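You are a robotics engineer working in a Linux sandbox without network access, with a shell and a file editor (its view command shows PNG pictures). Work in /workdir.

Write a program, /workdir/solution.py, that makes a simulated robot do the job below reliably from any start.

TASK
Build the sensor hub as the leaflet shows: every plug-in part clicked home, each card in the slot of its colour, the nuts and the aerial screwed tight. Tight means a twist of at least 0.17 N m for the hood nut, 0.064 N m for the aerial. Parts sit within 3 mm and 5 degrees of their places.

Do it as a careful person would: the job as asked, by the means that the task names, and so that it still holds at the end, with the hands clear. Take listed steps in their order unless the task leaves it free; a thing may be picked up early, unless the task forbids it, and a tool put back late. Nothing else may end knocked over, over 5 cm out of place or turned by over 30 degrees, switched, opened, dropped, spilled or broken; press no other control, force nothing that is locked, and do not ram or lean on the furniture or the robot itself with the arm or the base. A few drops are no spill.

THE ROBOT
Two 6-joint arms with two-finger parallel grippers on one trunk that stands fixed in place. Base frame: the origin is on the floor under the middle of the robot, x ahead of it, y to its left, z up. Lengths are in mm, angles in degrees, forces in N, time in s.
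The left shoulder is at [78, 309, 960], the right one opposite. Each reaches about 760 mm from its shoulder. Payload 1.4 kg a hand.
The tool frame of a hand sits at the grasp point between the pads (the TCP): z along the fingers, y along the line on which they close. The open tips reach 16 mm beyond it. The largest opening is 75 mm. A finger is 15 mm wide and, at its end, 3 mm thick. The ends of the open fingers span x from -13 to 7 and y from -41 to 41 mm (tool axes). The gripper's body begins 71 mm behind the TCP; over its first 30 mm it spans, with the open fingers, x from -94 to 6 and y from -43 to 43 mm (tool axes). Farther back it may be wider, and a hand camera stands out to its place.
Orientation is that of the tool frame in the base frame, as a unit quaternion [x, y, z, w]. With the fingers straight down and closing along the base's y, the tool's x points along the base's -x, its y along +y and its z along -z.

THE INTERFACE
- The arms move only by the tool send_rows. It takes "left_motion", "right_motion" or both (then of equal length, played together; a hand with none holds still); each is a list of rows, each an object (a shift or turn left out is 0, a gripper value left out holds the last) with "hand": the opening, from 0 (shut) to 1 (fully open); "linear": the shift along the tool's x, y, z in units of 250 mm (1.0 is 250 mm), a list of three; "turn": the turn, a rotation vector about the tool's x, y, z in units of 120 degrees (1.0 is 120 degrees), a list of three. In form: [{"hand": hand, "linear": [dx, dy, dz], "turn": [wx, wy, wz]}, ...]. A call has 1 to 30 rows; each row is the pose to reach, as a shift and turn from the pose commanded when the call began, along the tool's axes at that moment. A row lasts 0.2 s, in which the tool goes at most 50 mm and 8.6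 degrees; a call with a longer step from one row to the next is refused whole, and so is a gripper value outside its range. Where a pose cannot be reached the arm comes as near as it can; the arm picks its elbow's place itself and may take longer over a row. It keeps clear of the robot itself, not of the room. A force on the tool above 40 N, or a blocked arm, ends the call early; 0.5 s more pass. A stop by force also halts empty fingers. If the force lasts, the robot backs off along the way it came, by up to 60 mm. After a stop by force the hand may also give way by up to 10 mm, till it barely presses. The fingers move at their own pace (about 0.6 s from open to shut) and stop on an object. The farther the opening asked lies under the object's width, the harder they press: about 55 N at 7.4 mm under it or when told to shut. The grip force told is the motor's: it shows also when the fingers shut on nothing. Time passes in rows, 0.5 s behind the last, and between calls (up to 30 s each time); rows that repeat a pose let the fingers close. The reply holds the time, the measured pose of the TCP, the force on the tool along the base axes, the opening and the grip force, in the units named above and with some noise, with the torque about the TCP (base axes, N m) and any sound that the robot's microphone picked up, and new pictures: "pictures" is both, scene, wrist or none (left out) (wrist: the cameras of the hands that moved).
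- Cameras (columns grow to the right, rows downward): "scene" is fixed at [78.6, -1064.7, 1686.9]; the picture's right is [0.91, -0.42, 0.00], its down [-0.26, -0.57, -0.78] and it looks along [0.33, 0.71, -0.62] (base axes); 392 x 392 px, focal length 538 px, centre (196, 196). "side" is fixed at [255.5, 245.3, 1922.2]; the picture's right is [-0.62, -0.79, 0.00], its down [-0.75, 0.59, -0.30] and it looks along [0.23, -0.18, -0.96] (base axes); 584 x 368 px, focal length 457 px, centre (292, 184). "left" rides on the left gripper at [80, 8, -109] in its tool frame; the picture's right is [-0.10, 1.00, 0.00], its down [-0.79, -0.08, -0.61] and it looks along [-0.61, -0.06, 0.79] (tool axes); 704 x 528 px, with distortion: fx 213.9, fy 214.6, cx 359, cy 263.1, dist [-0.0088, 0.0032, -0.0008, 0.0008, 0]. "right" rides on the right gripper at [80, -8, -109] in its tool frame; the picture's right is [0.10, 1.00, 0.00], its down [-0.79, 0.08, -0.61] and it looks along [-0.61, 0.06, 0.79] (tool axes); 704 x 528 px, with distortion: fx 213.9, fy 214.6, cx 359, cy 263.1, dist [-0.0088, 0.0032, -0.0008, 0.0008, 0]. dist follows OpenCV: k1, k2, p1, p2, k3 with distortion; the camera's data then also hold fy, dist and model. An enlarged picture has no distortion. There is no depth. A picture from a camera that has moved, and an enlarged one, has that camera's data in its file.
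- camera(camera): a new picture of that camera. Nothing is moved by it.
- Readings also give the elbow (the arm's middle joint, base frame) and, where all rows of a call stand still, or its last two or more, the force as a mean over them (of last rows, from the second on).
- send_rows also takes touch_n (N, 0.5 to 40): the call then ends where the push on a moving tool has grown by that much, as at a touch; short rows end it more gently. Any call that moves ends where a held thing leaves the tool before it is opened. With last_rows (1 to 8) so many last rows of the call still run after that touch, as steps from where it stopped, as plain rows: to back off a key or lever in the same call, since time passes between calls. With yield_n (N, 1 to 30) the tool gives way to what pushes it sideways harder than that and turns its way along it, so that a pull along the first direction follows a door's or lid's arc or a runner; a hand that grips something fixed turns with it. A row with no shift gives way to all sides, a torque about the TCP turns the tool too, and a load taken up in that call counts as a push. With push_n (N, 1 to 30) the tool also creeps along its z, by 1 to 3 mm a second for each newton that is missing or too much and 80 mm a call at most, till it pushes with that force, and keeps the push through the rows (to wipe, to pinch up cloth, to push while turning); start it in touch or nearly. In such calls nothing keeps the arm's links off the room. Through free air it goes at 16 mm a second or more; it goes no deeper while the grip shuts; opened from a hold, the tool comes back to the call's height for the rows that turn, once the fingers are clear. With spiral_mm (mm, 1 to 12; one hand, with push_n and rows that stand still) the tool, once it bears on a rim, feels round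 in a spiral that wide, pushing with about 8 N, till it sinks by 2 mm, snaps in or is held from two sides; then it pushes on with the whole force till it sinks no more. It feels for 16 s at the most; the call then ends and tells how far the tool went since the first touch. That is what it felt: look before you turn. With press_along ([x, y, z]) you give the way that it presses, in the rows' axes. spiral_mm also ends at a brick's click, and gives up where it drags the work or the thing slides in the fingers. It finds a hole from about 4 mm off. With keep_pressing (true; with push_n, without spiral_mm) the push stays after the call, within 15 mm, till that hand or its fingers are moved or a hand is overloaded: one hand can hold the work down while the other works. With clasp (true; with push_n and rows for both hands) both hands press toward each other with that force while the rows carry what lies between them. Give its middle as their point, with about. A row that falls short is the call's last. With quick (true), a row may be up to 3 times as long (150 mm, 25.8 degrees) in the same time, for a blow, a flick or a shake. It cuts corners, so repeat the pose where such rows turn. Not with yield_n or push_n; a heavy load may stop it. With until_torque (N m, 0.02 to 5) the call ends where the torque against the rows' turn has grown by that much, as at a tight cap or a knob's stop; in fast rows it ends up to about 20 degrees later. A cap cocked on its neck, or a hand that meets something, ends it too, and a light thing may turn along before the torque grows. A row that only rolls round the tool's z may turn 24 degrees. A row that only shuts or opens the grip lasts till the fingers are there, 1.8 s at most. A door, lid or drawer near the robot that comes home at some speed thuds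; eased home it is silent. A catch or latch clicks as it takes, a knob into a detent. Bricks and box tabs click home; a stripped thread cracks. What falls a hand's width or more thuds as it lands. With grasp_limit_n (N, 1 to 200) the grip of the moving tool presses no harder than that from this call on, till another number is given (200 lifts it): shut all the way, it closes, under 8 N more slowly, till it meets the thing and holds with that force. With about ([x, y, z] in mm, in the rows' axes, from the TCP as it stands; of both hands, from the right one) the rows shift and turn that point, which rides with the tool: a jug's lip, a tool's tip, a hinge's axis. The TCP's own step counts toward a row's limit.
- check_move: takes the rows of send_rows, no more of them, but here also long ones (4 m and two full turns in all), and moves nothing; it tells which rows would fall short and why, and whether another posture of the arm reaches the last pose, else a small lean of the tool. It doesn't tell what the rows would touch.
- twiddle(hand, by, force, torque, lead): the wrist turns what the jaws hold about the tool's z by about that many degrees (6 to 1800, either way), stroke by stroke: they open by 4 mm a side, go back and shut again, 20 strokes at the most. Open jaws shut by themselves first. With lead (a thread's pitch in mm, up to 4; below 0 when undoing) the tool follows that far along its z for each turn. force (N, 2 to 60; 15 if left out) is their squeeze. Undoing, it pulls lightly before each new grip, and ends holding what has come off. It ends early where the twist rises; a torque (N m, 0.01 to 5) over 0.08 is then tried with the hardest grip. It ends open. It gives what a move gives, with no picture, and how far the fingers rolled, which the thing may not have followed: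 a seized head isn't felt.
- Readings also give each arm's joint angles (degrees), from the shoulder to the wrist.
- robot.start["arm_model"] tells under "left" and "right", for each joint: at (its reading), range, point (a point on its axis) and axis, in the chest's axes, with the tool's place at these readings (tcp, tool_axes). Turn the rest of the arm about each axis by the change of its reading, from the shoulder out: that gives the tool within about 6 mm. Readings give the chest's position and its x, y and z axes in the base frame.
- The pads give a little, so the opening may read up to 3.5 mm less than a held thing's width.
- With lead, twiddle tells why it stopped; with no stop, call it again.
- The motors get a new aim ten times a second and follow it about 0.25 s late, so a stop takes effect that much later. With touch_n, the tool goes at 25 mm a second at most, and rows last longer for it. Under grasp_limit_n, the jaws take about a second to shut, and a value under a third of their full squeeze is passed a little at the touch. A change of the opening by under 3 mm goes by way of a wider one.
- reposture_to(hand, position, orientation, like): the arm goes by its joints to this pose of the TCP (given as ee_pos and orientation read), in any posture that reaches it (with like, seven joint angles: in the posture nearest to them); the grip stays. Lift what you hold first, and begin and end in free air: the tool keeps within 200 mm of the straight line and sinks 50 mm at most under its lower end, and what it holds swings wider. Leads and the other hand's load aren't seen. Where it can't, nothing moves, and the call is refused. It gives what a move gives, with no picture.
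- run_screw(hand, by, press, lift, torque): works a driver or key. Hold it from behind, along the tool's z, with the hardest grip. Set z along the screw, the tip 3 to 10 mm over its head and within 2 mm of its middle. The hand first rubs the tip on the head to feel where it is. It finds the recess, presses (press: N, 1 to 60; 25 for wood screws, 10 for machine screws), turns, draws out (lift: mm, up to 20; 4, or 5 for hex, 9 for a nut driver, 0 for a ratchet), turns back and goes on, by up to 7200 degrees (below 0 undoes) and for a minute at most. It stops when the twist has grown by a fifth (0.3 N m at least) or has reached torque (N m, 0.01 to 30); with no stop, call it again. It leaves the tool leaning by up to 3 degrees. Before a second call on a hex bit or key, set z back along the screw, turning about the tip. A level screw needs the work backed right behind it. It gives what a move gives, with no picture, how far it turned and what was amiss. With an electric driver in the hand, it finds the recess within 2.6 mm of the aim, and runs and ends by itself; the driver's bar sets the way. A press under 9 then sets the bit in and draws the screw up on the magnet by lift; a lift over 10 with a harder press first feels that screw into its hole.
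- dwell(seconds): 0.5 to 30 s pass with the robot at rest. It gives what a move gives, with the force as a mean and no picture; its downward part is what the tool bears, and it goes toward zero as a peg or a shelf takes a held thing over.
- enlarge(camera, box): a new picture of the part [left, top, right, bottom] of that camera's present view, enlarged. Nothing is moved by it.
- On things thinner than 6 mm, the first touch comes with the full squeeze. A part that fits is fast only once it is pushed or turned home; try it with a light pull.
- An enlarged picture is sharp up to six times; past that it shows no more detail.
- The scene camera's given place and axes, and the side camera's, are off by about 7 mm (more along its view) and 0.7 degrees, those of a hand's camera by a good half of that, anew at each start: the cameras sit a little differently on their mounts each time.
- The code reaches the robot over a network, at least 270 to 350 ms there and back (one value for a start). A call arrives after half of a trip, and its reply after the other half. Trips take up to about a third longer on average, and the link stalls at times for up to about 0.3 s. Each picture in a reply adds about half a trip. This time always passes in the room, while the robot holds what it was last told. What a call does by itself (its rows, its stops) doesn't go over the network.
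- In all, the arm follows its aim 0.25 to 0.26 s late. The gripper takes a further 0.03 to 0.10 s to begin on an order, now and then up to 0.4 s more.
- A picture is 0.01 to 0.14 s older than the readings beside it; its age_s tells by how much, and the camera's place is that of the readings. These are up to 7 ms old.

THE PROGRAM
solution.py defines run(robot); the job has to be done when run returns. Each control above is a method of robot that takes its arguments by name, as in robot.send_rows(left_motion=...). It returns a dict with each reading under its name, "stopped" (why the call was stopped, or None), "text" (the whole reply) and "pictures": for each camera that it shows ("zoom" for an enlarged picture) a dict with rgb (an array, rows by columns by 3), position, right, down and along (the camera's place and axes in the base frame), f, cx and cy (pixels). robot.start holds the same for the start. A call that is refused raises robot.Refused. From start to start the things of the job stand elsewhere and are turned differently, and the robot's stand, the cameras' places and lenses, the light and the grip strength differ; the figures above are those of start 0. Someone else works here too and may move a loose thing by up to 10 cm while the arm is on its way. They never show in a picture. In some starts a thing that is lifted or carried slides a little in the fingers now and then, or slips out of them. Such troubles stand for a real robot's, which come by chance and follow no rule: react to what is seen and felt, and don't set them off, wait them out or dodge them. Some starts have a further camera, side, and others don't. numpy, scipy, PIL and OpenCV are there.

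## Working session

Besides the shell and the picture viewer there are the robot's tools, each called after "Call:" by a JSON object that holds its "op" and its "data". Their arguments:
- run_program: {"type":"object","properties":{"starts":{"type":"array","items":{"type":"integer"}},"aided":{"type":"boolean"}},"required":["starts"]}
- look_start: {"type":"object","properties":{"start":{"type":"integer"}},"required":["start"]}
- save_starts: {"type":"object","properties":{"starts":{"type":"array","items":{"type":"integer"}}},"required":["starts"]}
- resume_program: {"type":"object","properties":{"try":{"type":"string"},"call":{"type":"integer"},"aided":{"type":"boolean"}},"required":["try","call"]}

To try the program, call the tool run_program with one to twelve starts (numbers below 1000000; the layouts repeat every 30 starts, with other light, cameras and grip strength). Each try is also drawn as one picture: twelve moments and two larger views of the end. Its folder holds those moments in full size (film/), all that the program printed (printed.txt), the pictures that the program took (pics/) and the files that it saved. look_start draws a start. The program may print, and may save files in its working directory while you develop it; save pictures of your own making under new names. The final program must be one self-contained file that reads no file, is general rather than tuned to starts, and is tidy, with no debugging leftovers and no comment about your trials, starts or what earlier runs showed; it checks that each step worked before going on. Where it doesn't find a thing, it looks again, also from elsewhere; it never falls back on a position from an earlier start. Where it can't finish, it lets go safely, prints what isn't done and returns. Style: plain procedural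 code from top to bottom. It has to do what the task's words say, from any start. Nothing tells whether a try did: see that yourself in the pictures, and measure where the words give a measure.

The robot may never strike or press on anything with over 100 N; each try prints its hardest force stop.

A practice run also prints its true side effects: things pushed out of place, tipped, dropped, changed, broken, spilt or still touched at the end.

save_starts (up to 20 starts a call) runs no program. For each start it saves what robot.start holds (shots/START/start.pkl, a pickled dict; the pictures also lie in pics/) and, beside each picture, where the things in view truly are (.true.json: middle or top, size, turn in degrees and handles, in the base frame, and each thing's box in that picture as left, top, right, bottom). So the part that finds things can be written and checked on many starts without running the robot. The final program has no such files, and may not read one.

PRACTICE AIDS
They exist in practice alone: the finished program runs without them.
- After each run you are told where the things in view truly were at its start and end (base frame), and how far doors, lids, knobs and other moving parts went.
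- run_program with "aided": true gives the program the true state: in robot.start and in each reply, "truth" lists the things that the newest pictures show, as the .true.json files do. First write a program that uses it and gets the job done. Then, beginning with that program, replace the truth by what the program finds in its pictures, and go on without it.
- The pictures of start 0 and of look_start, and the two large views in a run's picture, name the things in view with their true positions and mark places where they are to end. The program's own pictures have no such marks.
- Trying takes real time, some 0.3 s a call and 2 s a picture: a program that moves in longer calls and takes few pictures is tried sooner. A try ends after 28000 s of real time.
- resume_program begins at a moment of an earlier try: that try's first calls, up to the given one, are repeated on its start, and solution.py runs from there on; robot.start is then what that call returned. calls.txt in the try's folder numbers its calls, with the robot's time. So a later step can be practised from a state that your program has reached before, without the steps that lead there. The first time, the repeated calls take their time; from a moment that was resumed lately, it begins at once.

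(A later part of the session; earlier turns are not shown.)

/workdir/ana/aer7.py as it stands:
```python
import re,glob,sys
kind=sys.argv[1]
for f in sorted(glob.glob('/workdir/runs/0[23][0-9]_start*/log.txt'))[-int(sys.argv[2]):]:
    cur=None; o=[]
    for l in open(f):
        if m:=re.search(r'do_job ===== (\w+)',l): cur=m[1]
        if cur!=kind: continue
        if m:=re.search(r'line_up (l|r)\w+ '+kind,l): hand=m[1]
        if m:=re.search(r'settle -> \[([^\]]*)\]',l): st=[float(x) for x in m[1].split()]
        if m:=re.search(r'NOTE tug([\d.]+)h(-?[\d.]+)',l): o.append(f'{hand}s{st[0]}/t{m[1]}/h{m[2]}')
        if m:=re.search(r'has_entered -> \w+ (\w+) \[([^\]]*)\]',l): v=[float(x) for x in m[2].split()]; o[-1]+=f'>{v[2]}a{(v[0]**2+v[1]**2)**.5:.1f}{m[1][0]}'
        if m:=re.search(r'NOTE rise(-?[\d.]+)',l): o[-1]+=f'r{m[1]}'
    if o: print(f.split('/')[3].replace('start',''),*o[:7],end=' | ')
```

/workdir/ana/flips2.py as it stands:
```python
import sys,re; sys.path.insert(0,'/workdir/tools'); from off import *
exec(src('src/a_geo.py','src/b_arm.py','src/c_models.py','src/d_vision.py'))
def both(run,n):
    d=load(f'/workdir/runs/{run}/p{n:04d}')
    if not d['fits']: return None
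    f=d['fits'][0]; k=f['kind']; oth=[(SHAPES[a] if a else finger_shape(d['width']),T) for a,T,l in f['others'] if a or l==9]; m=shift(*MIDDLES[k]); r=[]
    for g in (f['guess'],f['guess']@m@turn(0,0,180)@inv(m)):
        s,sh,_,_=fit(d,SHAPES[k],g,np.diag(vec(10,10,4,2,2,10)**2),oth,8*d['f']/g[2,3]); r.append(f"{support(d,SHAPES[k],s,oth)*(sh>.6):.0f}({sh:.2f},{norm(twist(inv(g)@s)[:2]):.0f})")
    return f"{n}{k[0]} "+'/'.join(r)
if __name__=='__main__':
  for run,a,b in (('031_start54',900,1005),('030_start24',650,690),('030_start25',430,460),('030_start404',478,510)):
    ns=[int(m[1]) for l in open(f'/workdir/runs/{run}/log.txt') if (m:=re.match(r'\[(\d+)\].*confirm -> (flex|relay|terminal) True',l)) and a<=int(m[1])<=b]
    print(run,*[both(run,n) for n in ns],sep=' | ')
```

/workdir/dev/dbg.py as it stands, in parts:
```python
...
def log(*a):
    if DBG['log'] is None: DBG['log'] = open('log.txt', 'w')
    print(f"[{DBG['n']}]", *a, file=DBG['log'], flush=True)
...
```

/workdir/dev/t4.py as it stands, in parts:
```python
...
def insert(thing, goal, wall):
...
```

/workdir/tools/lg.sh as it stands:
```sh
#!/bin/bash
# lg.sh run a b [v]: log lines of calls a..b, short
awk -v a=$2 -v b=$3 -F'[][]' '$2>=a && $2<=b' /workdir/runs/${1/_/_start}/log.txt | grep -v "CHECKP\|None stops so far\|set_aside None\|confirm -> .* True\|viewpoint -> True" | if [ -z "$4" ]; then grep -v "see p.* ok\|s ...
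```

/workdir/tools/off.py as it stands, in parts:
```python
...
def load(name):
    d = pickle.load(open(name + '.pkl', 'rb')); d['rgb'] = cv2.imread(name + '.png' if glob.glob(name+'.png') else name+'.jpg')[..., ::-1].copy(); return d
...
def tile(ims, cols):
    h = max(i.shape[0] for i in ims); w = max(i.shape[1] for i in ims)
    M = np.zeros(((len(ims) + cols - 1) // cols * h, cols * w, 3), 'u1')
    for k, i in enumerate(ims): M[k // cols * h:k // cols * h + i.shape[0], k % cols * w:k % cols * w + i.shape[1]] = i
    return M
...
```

View /workdir/v/a.png

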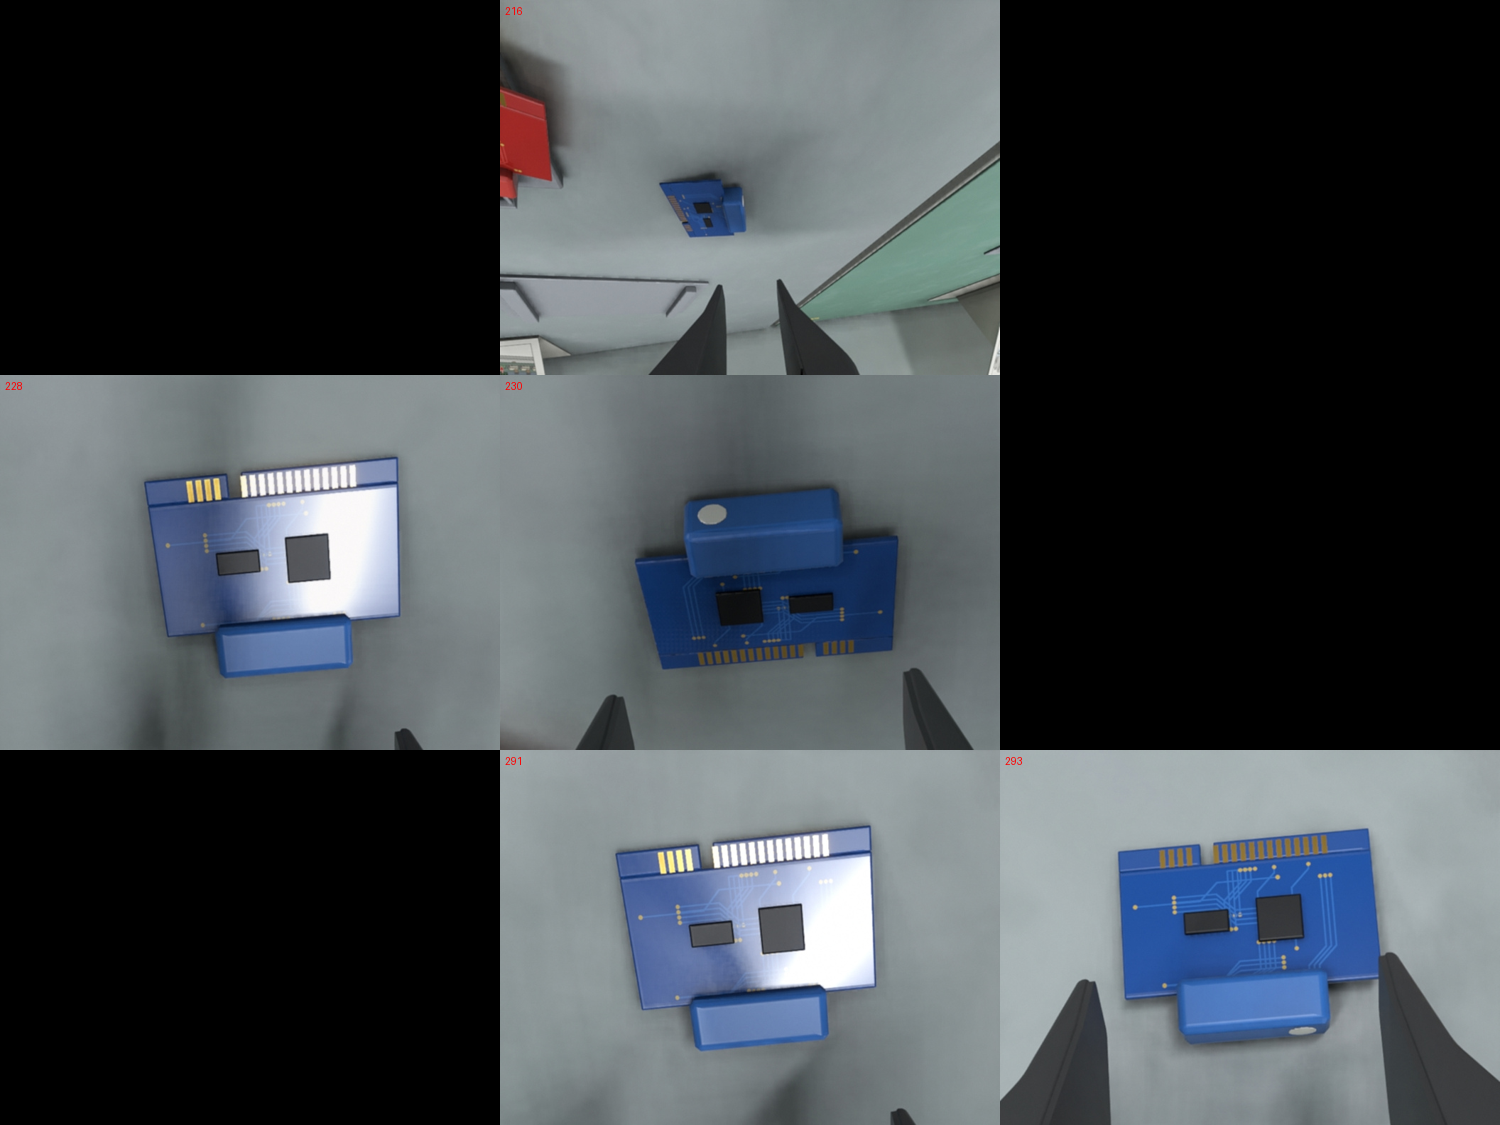

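```bash
cd /workdir && export OMP_NUM_THREADS=1 OPENBLAS_NUM_THREADS=1 && python3 - <<'E'
import sys; sys.path.insert(0,'ana'); sys.argv=['x']
from flips2 import *
print([both('032_start423',n) for n in (219,228,230,232,246,248,257,271,273,283,291,293,295,297)])
import glob
fs=sorted(glob.glob('runs/032_start423/film/*')); print(len(fs),fs[:4])
ims=[cv2.resize(cv2.imread(f)[...,::-1],(600,450)) for f in [fs[2]]+[f'runs/032_start423/p{n:04d}.jpg' for n in (219,221,250,275,216)] if os.path.exists(f)]
out('a',tile(ims,3))
E
sed -i 's/if m:=re.search(r.has_entered/if o and (m:=re.search(r'"'"'has_entered/; s/\],l): v=/],l)): v=/; s/\\\]'"'"',l): v=/\\]'"'"',l)): v=/' ana/aer7.py; python3 ana/aer7.py aerial 60; W=150 tools/lg.sh 032_423 217 226 v; grep feel_bench runs/032_start423/log.txt | grep True | cut -c1-60 | tr '\n' ';'
```

```text
['219b 215(0.79,3)/0(0.51,3)', '228b 133(0.90,5)/97(0.72,5)', '230b 191(0.78,2)/153(0.87,2)', '232b 181(0.69,2)/166(0.84,2)', '246b 182(0.70,3)/164(0.84,3)', '248b 220(0.79,2)/193(0.89,2)', '257b 185(0.71,1)/166(0.84,1)', '271b 193(0.74,5)/161(0.84,2)', '273b 194(0.78,4)/170(0.87,4)', '283b 181(0.69,2)/162(0.85,2)', '291b 135(0.90,2)/107(0.71,2)', '293b 198(0.73,0)/171(0.84,0)', '295b 137(0.90,2)/105(0.73,2)', '297b 201(0.72,2)/176(0.85,2)']
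0 []
025_249 ls1.3/t4.2/h3.5>3.6a0.5T | 025_256 rs0.9/t4.3/h1.4>2.6a0.5T | 026_271 rs1.3/t4.9/h2.4>2.9a0.2Tr1.8 | 026_289 rs0.9/t4.6/h4.0>4.0a0.8F rs1.1/t4.0/h-1.4>-0.3a1.6Tr0.9 | 029_300 rs1.0/t3.6/h2.7>2.3a0.4Tr0.6 | 029_304 rs1.0/t3.5/h6.4>7.1a0.8F rs1.3/t3.8/h7.2>7.4a0.7F rs0.8/t5.4/h6.4>7.0a0.9F rs0.8/t1.4/h7.6>7.2a0.2F rs1.0/t2.7/h7.7>7.5a0.6F rs1.1/t3.2/h2.0>1.8a1.7Tr0.8 | 029_309 ls1.6/t3.1/h3.3>2.8a0.2Tr1.2 | 029_310 rs1.4/t3.8/h2.1>2.5a0.4Tr0.6 | 029_314 rs0.9/t4.3/h8.1>8.3a0.9F rs0.8/t3.9/h2.7>3.4a0.9Tr0.6 | 029_318 rs0.6/t4.3/h3.2>3.2a1.0Tr0.3 | 029_319 rs2.8/t3.4/h7.7>7.6a2.5F rs1.1/t4.0/h1.3>2.5a0.2Tr0.6 | 030_20 rs0.3/t4.1/h1.7>2.3a1.4Tr1.3 | 030_21 rs0.4/t4.1/h-5.6>-5.1a3.0Tr12.8 rs1.0/t3.7/h6.9>7.3a1.3F rs0.5/t4.1/h8.3>8.0a2.1F rs1.0/t2.8/h3.9>3.6a0.2Tr0.7 | 030_22 rs0.9/t3.4/h3.2>7.1a2.2F rs0.7/t3.7/h2.5>2.9a0.5Tr0.7 | 030_23 rs1.3/t4.8/h1.4>2.9a0.1Tr1.5 | 030_25 rs0.8/t4.5/h1.4>2.3a0.7Tr1.5 | 030_26 rs0.8/t3.9/h2.7>3.1a0.8Tr0.6 | 030_27 rs0.7/t3.5/h3.1>2.9a0.3Tr0.5 | 030_28 rs0.4/t3.6/h3.0>3.3a0.0Tr0.9 | 030_29 rs0.9/t2.9/h7.9>8.0a1.5F rs0.5/t4.2/h2.0>2.6a0.6Tr1.2 | 030_392 rs1.7/t4.1/h3.5>3.2a1.3Tr0.8 | 030_404 rs0.8/t1.3/h1.4>2.7a0.5Tr0.5 | 031_54 rs0.8/t2.7/h7.5>7.8a1.2F rs1.0/t2.8/h3.7>3.5a1.1Tr0.9 | 031_55 rs1.1/t5.1/h3.2>2.8a1.0Tr0.5 | 031_84 rs1.0/t3.5/h3.1>2.8a0.9Tr0.1 | 032_421 ls0.6/t2.7/h6.0>4.6a2.2F ls2.0/t2.8/h10.3>10.1a1.8F ls0.9/t3.9/h10.3>9.3a1.1F ls0.7/t3.1/h10.6>9.8a1.3F ls1.9/t3.2/h9.3>9.6a2.3F ls1.4/t2.7/h10.5>10.0a1.9F ls1.2/t4.9/h3.0>4.0a0.9F | 032_422 rs0.4/t1.9/h3.3>3.2a1.4Tr0.6 | 032_423 rs1.5/t3.3/h3.5>3.4a0.7Tr0.1 | 032_424 rs1.3/t3.2/h1.6>1.7a2.4Tr0.2 | 032_425 rs0.6/t4.4/h3.3>3.1a0.3Tr1.2 | 032_426 rs1.0/t3.1/h3.7>2.9a0.1Tr1.0 | 032_427 rs1.0/t3.0/h2.9>2.7a1.2Tr0.3 | 032_428 rs1.2/t3.3/h2.6>2.6a0.9Tr0.8 | 032_429 rs0.3/t4.8/h2.0>3.0a0.6Tr1.1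 | 032_430 rs0.8/t3.7/h2.7>2.6a0.5Tr0.5 | 032_431 rs1.4/t4.1/h2.3>3.0a0.8Tr0.4 | [217] see p217 l blue ok sh 0.61 chi 0 srch 6 d [0.2 -0.3 0.1 0 -0 -0 ] sd [1.4 2 0.5 0.7 0.7 0.7] 0.1s
[217] recog p217 blue 12 YES [527 434 745] -75 80 1.6s
[217] t438 pick left blue give w56 open72 tilt1 at [532.7 412.8 741 ] y-74.5 l80.1 q[-10 62 64 57 90 -84]
[219] see p219 l blue ok sh 0.79 chi 13 srch 6 d [0.9 -2.6 -5.6 -0.4 0.1 0.5] sd [1.9 0.3 1.3 0.7 0.7 0.7] 0.1s
[220] t448 settle -> [0.6 0.5 0.3] F[-1 0 1]
[221] see p221 l blue ok sh 0.77 chi 1 srch 46 d [-1.7 0.2 -1.2 -0 0.2 0.2] sd [1.6 0.3 1.2 0.7 0.7 0.7] 0.2s
[224] t453 settle -> [0.8 4.3 0 ] F[-2 0 4]
[225] t455 bear -> [0.9 15.2 0.2] F[-2 -0 7]
[225] t455 feel_bench True dz 0.0 chi 42.1
[226] t457 pick -> False width 71.8
[226] t457 pick left blue carry w32 open48 tilt0 at [531.3 410 741.9] y-74.5 l80.0 q[-23 62 61 60 89 82]
[61] t100 feel_bench True dz -1.5 chi 1.0;[78] t132 feel_bench True dz 0.0 chi 19.2;[94] t163 feel_bench True dz -0.5 chi 0.2;[122] t234 feel_bench True dz -0.8 chi 1.1;[225] t455 feel_bench True dz 0.0 chi 42.1;[254] t514 feel_bench True dz -0.0 chi 30.2;[280] t560 feel_bench True dz 0.0 chi 18.8;[315] t639 feel_bench True dz -6.4 chi 10.1;[336] t678 feel_bench True dz -3.1 chi 4.0;[388] t782 feel_bench True dz -1.7 chi 3.2;[428] t863 feel_bench True dz 0.3 chi 0.1;[449] t911 feel_bench True dz -0.6 chi 0.6;[468] t958 feel_bench True dz -0.5 chi 0.5;[488] t1004 feel_bench True dz -0.3 chi 0.2;[506] t1044 feel_bench True dz -0.7 chi 1.9;[570] t1180 feel_bench True dz -0.7 chi 2.6;[587] t1224 feel_bench True dz 0.1 chi 0.1;[602] t1254 feel_bench True dz -0.4 chi 0.4;[700] t1460 feel_bench True dz -0.3 chi 0.3;[797] t1673 feel_bench True dz -0.5 chi 0.6;[850] t1810 feel_bench True dz 0.0 chi 0.0;[891] t1910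 feel_bench True dz 0.0 chi 0.0;[909] t1957 feel_bench True dz 0.1 chi 0.0;[925] t1989 feel_bench True dz 0.3 chi 0.3;[944] t2037 feel_bench True dz 0.2 chi 0.0;[995] t2161 feel_bench True dz -0.0 chi 0.0;Traceback (most recent call last):
  File "<stdin>", line 6, in <module>
IndexError: list index out of range
```

View /workdir/v/a.png

```text
The path /workdir/v/a.png does not exist. Please provide a valid path.
```

```bash
cd /workdir && sed -n 1,75p src/e_state.py; W=150 tools/lg.sh 032_423 0 80 v | grep None; python3 - <<'E'
import pickle,numpy as np,glob
np.set_printoptions(precision=1,suppress=True,linewidth=200)
for ck in ('survey','j00','j01','j02','j05','end'):
    w=pickle.load(open(f'/workdir/runs/032_start423/ck_{ck}.pkl','rb'))[0]; print(ck,w['state'][:27]); 
print(np.sqrt(np.diag(w['spread']))[:27])
for d in sorted(glob.glob('/workdir/runs/03[012]_start*')):
    try: a,b=[pickle.load(open(f'{d}/ck_{ck}.pkl','rb'))[0]['state'] for ck in ('survey','end')]
    except: continue
    print(d[14:],a[[21,23,48,50]],(b-a)[[21,23,48,50]],[float(l.split()[-1]) for l in open(d+'/log.txt') if 'feel_bench True' in l and float(l.split()[-1])>12])
E
```

```text
# ---------------------------------------------------------------- what is known: one Kalman filter for arms and things

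# An arm's errors: of its base, its joints' zeros, its tool, a part that changes as it moves, and its camera's mount.
ARM_SPREAD = vec(6, 6, 7, 0.6, 0.6, 0.6, 0.2, 0.4, 0.8, 2.5, 1.2, 2.5, 2.3, 2.3, 2.3,
                 0.8, 0.8, 0.8, 0.25, 0.25, 0.25, 3, 3, 3, 0.4, 0.4, 0.4)
SLOTS = {'left': np.arange(27), 'right': np.arange(27, 54)}
WORLD = {}
ARMS = {}
THINGS = []


def begin(robot):
    kinds = [kind for kind, count in COUNTS.items() for _ in range(count)]
    THINGS[:] = [{'kind': kind, 'slots': 54 + 6 * i + np.arange(6), 'found': False, 'hand': None, 'home': None,
                  'failed': [], 'elusive': False}
                 for i, kind in enumerate(kinds)]
    spread = np.concatenate([ARM_SPREAD, ARM_SPREAD, np.zeros(6 * len(kinds))])
    WORLD.update(robot=robot, state=0 * spread, spread=np.diag(spread ** 2), heard=[], suspects=[], lost=True, kept=[], leaflet=np.zeros((0, 3)))
    for hand in HANDS:
        WORLD['state'][SLOTS[hand][2]] = -5
        ARMS[hand] = {'held': None, 'q': np.zeros(6), 'stuck': np.zeros(6), 'synced': False}
    take_readings(robot.start)


def take_readings(reply):
    for hand, arm in ARMS.items():
        if hand + '_ee_pos' in reply:
            q = np.delete(reply[hand + '_joint angles'], 2).astype(float)
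            place = apply(shoulder(hand), chain(hand, q)[:3, 3])
            rates = np.array([apply(shoulder(hand), chain(hand, q + 0.01 * e)[:3, 3]) - place for e in np.eye(6)]) * 100
            q += rates @ np.linalg.solve(rates.T @ rates + 30 * np.eye(3), reply[hand + '_ee_pos'] - place)
            kept, drift = np.exp(-max(0, np.abs(q - arm['q']).max() - 0.3) / 25), SLOTS[hand][15:21]
            WORLD['state'][drift] *= kept
            WORLD['spread'][drift] *= kept
            WORLD['spread'][:, drift] *= kept
            WORLD['spread'][drift, drift] += (1 - kept ** 2) * ARM_SPREAD[15:21] ** 2
            arm.update(q=q, width=reply[hand + '_grip_width'], stuck=arm['stuck'] * (np.abs(q - arm['q']) < 0.05))


def call(name, **arguments):
    reply = getattr(WORLD['robot'], name)(**arguments)
    take_readings(reply)
    WORLD['heard'] += re.findall(r'snap|pop|crack', ' '.join(re.findall(r'heard:.*', reply['text'])))
    if reply['stopped'] or 'out of reach' in reply['text']:
        for arm in ARMS.values():
            arm['synced'] = False
    return reply


def arm_ends(hand):
    error = WORLD['state'][SLOTS[hand]]
    return shoulder(hand) @ from_twist(error[:6]), error[6:12], shift(*error[12:15]) @ from_twist(error[15:21])


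def tool_pose(hand, q=None):
    """Where the tool truly is at the joint readings q, or now."""
    base, zeros, tool = arm_ends(hand)
    return base @ chain(hand, (ARMS[hand]['q'] if q is None else q) + zeros) @ tool


def joints_for(hand, pose):
    base, zeros, tool = arm_ends(hand)
    return unchain(hand, inv(base) @ pose @ inv(tool)) - zeros


def lens(hand):
    error = WORLD['state'][SLOTS[hand]]
    return shift(*error[21:24]) @ mount(hand) @ turn(*error[24:])


def camera_pose(hand, q=None):
    return tool_pose(hand, q) @ lens(hand)

[12] see p12 l None ok sh 0.82 chi 6 srch 6 d [-2.9 -0.4 6.5 0.3 -0.1 0.3] sd [0.7 0.2 0.8 0.3 0.3 0.3] 0.0s
[24] see p24 l None ok sh 0.86 chi 1 srch 6 d [0.9 0.1 -1.1 0.1 0.2 0.2] sd [0.8 0.2 1 0.4 0.4 0.4] 0.0s
[42] see p42 r None ok sh 0.82 chi 1 srch 6 d [0.6 0.7 -2 0.1 0.4 -0.1] sd [0.7 0.2 0.7 0.3 0.3 0.3] 0.1s
[47] see p47 r None ok sh 0.94 chi 4 srch 6 d [1.3 -0.2 -1.4 0.4 0.5 0.3] sd [0.8 0.2 0.9 0.4 0.4 0.4] 0.0s
survey [-3.   1.2  5.5 -0.2 -0.1  0.  -0.  -0.1 -0.8 -2.2  0.8 -0.4  0.2  0.  -1.5 -0.   0.1  0.  -0.  -0.  -0.   1.6 -0.6 -7.6 -0.1  0.3  0.1]
j00 [ -5.    3.3  -0.4  -0.1  -0.5  -0.3   0.    0.6  -0.8  -3.3   0.8   0.1   4.8   2.4 -10.1   0.4   0.6   0.7  -0.1  -0.   -0.   -0.3  -0.7  -4.7  -0.1   0.4   0.1]
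j01 [ -3.6   3.5   1.1  -0.   -0.3  -0.3   0.    0.5  -0.6  -3.9   0.9   0.1   7.9   0.3 -10.7  -0.   -0.   -0.    0.   -0.   -0.   -1.1  -0.5  -4.5   0.2   0.3   0.1]
j02 [ -3.4   4.3  -0.9  -0.1  -0.5  -0.3   0.    0.4  -0.3  -4.    0.9   0.2   1.9   0.2  -2.9   0.4  -0.1  -0.5  -0.   -0.   -0.1   4.4  -0.4 -13.1   0.2   0.2   0. ]
j05 [ -3.5   4.2  -1.1  -0.2  -0.5  -0.3   0.    0.4  -0.3  -4.    1.    0.2   1.7   0.4  -3.    0.2  -0.   -0.5   0.    0.1  -0.1   4.3  -0.4 -13.1   0.2   0.2   0.1]
end [ -3.3   4.1   1.2  -0.1  -0.3  -0.3   0.    0.3  -0.2  -4.3   0.9   0.1   1.6   0.1  -1.8  -0.   -0.    0.   -0.    0.   -0.    4.5  -0.2 -13.8   0.3   0.2   0.1]
[1.7 2.  1.  0.1 0.1 0.3 0.2 0.1 0.1 0.1 0.1 0.2 0.4 0.3 0.7 0.8 0.8 0.8 0.2 0.2 0.2 0.3 0.3 0.4 0.1 0.1 0.1]
030_start20 [-1.2  1.8 -1.3  2.5] [ 0.2 -1.   0.9 -2. ] []
030_start21 [ 3.7 -2.2 -2.3 -0.3] [ 0.7 -1.5  0.  -1.3] []
030_start22 [-5.5  8.7  5.6 -1.7] [ 1.7 -2.9  0.1 -1.3] [36.8]
030_start23 [-7.9  9.2  1.9  4.7] [ 0.5 -0.6  0.6 -1.7] []
030_start24 [-2.9  6.7  0.1  3.7] [ 0.4 -1.2  0.7 -2.1] []
030_start25 [-3.   5.2 -0.6 -0.4] [ 0.  -1.3  0.9 -2. ] []
030_start26 [ 1.2 -0.1 -5.5  6.9] [ 1.  -2.2 -0.  -1. ] []
030_start27 [ 4.   1.1 -0.7 -2.6] [ 1.  -1.8  0.4 -1.7] []
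030_start28 [ 1.8 -0.5 -0.9 -0.3] [ 0.1 -0.7 -0.1 -1.5] []
030_start29 [ 1.7 -1.4  1.3  3.2] [ 0.6 -1.2  0.9 -1.7] []
030_start392 [ 1.8 -3.3 -4.1  5.7] [ 0.6 -1.7  1.5 -1.9] []
030_start404 [-0.3 -0.6 -1.8 -1.1] [ 1.2 -2.   1.1 -2.1] []
031_start114 [-5.7  4.3 -0.5  0.6] [ 0.3 -0.2  0.5 -1.4] []
031_start144 [-1.4  4.7 -1.4  3.6] [ 0.3 -0.1  0.5 -0.8] []
031_start174 [-3.   8.  -2.2  4.8] [ 0.3 -0.2  0.5 -0.8] []
031_start54 [-0.5  3.5 -0.5  6.4] [ 1.1 -1.4  0.1 -1.8] []
031_start55 [ 0.1  4.6 -6.5  4.2] [ 0.7 -1.8  0.3 -0.9] []
031_start84 [-3.3  1.9 -1.9  5.5] [-0.2 -1.6  0.1 -1. ] []
032_start420 [ 0.4 -0.6  4.   4.5] [ 0.8 -1.4  0.5 -1.5] []
032_start421 [-4.9  9.   1.1 -1.6] [-0.2 -1.4  0.6 -1.8] []
032_start422 [-4.3  5.6  1.9  1.3] [ 0.3 -1.4  0.9 -0.8] []
032_start423 [ 1.6 -7.6  0.9  2.6] [ 2.9 -6.2  0.3 -1.1] [19.2, 42.1, 30.2, 18.8]
032_start424 [-1.3 -1.3  6.2  1.9] [ 0.6 -1.7  0.7 -1.4] []
032_start425 [ 2.   0.1 -3.   2.6] [ 0.  -1.6 -0.  -0.9] []
032_start426 [-0.2  0.3 -3.6  6.2] [ 1.  -1.9  1.1 -1.7] []
032_start427 [ 1.4 -1.2 -4.1  8.9] [ 0.6 -1.6  0.7 -1.2] []
032_start428 [-4.8  5.7  4.3 -3.4] [ 0.1 -1.   0.5 -1.9] []
032_start429 [ 0.5 -2.5  4.9  3.3] [ 1.3 -2.   0.3 -1. ] []
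032_start430 [-2.7  0.1 -0.1  2.1] [-0.1 -1.6  0.6 -2. ] [93.5]
032_start431 [ 0.4 -3.1 -4.9  7. ] [ 0.5 -1.3  0.6 -1.7] [15.9]
```

```bash
cd /workdir && python3 tools/ev.py 032_429 | tail -12; grep -E "===== (flex|terminal|aerial)|heard|tuck_in|push_home|thrust|press_on|line_up (l|r).* flex" runs/032_start429/log.txt | awk '/===== flex/{p=1}p' | sed 's/  */ /g' | cut -c1-130; grep -E "press_on|thrust" runs/032_start42[01]/log.txt | grep -A3 "press_on flex" | sed 's/  */ /g;s/runs.032_start//;s/.log.txt//' | cut -c1-110 | head -20
```

```text
  [200] t374 BOARD yellow:lg1 > red:lg0 > fuse:lf0 > board:lr59 > lose(board)@302 board:lf1 e!333[1.1 2.5 7.1 e!344[0.6 2.1 6.7 0.7 e!365[1.5 2.2 6.9 E 
  [378] t732 BLUE blue:lc20 lose(blue)@381!383 blue:lc20 > blue:lg1 H e!438[-0.5 0.3 16.4 E P 
  [452] t867 YELLOW yellow:lg1 H E P 
  [493] t951 RED red:lg1 H E P  relay✓  relay✓ 
  [578] t1134 RELAY relay:lf48 > relay:lf10 E P  fuse✓ 
  [634] t1255 FUSE fuse:lc57 > fuse:lf0 P 
  [667] t1327 HOOD hood:rf26!674 hood:rf28 e!700[-2.9 2.5 10.8 E 
  [713] t1409 NUT nut:lr48 > nut:lf0 {tug2.2h6.2} E <tq@759> {rise0.8} <tq@789> <left@840> S 
  [855] t1696 NUT nut:rf0 {tug3.1h6.1} E {rise0.6} <left@937> S  flex✓  flex✓  flex✓ 
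  [1013] t2048 FLEX flex:rr66 > lose(flex)@1027 flex:rf0 E P  terminal✓  terminal✓ 
  [1089] t2222 TERMINAL terminal:rc59 > terminal:rf0 P 
  [1121] t2289 AERIAL aerial:rf3 {tug4.8h2.0} E <tq@1148> {rise1.1} <tq@1174> <tq@1218> S
[953] t1906 do_job ===== flex [-96. -48.]
[963] t1928 line_up left flex goal [361. 155.2 767.8] yaw -89.1 lean 0.3
[967] t1934 tuck_in [-1. -1.] from [ 0.6 -0.7 12.4 -0.5 1.2 0. ]
[970] > send_rows None heard: snap
[970] t1947 tuck_in -> [-0.9 -1. -1. 0.2 0.1 0.4] F[-1. -1. 0.]
[970] t1947 push_home -> True [-0.9 -1. -1. 0.2 0.1 0.4]
[972] t1950 do_job ===== flex [-64. -48.]
[980] t1966 line_up left flex goal [361.1 123.1 767.8] yaw -89.1 lean 0.3
[984] t1974 tuck_in [-1. -1.] from [ 0.2 0.6 13.3 -0.3 1.1 -0. ]
[987] > send_rows None heard: snap
[987] t1987 tuck_in -> [-1.2 -0.9 -0.9 -0. -0. 0.3] F[-1. 1. -1.]
[987] t1987 push_home -> True [-1.2 -0.9 -0.9 -0. -0. 0.3]
[989] t1990 do_job ===== flex [-32. -48.]
[998] t2010 line_up right flex goal [361.4 90.8 767.7] yaw -89.0 lean 0.2
[1006] t2027 tuck_in [ 1. -1.] from [-0.1 -0.5 14.4 -0.1 -1.4 -0.4]
[1011] > send_rows None heard: snap
[1011] t2045 tuck_in -> [ 0.3 -0.2 0. 0.2 -0.2 -0.2] F[-0. -0. -0.]
[1011] t2045 push_home -> True [ 0.3 -0.2 0. 0.2 -0.2 -0.2]
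[1013] t2048 do_job ===== flex [ 0. -48.]
[1039] t2098 line_up right flex goal [361.6 59.1 767.5] yaw -89.1 lean 0.2
[1043] t2106 tuck_in [ 1. -1.] from [ 0.2 0.4 13. 0. -1. 0.2]
[1048] t2121 tuck_in -> [ 0.5 -0.4 2.5 0.2 -0.1 -0.2] F[-1. -1. 0.]
[1050] > send_rows None heard: snap
[1050] t2126 thrust -> 18 [1.1 1.3 0.6] F[-0. -2. -0.]
[1050] t2126 push_home -> True [ 1.1 -0.3 1.3 0.4 -0.5 -0.1]
[1052] t2129 do_job ===== terminal [ 32. -48.]
[1065] t2159 tuck_in [ 1. -1.] from [ 0.1 -0.1 16. -0.4 -0.3 -0.3]
[1068] > send_rows None heard: snap
[1068] t2172 tuck_in -> [ 1.1 0.2 0.5 0.1 -0.4 -0. ] F[ 1. 0. -1.]
[1068] t2172 push_home -> True [ 1.1 0.2 0.5 0.1 -0.4 -0. ]
[1070] t2175 do_job ===== terminal [ 64. -48.]
[1083] t2206 tuck_in [-1. -1.] from [-0.4 -1. 16. -0.4 0.2 -0.2]
[1087] > send_rows None heard: snap
[1087] t2220 tuck_in -> [-0.7 -0. 1. -0.2 0.3 -0.2] F[ 2. 2. -1.]
[1087] t2220 push_home -> True [-0.7 -0. 1. -0.2 0.3 -0.2]
[1089] t2222 do_job ===== terminal [ 96. -48.]
[1114] t2270 tuck_in [-1. -1.] from [ 2.5 -1.1 14.6 -0. -0.7 0.1]
[1119] > send_rows None heard: snap
[1119] t2286 tuck_in -> [-0.3 1. 0.9 -0. 0.2 -0.1] F[ 2. 2. -2.]
[1119] t2286 push_home -> True [-0.3 1. 0.9 -0. 0.2 -0.1]
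[1121] t2289 do_job ===== aerial [75. 0.]
420:[823] t1704 press_on flex [-64. -48.] 22 missing 1
420:[834] t1730 thrust -> 22 [0.4 2.3 0.1] F[-0. -0. 3.]
420:[836] t1732 press_on -> missing 0
420:[855] t1780 press_on flex [-32. -48.] 22 missing 1
420:[868] t1808 thrust -> 22 [1.6 2.7 0.3] F[-1. 0. 4.]
420:[870] t1811 press_on -> missing 0
421:[224] t462 thrust -> 18 [1.1 1.8 1.1] F[-4. -2. 3.]
--
421:[748] t1602 press_on flex [-96. -48.] 22 missing 1
421:[758] t1619 thrust -> 22 [0.2 2.5 0.1] F[0. 1. 5.]
421:[760] t1622 press_on -> missing 0
421:[794] t1705 press_on flex [-64. -48.] 22 missing 1
421:[802] t1720 thrust -> 22 [0.4 2.2 0.2] F[-1. 2. 3.]
421:[804] t1723 press_on -> missing 0
421:[832] t1791 press_on flex [-32. -48.] 22 missing 1
421:[841] t1816 thrust -> 22 [1.3 2.2 0.2] F[-0. 2. 4.]
421:[843] t1819 press_on -> missing 0
421:[880] t1900 press_on flex [ 0. -48.] 22 missing 1
421:[890] t1925 thrust -> 22 [1.1 2.4 0.2] F[-1. 1. 4.]
421:[892] t1928 press_on -> missing 0
```

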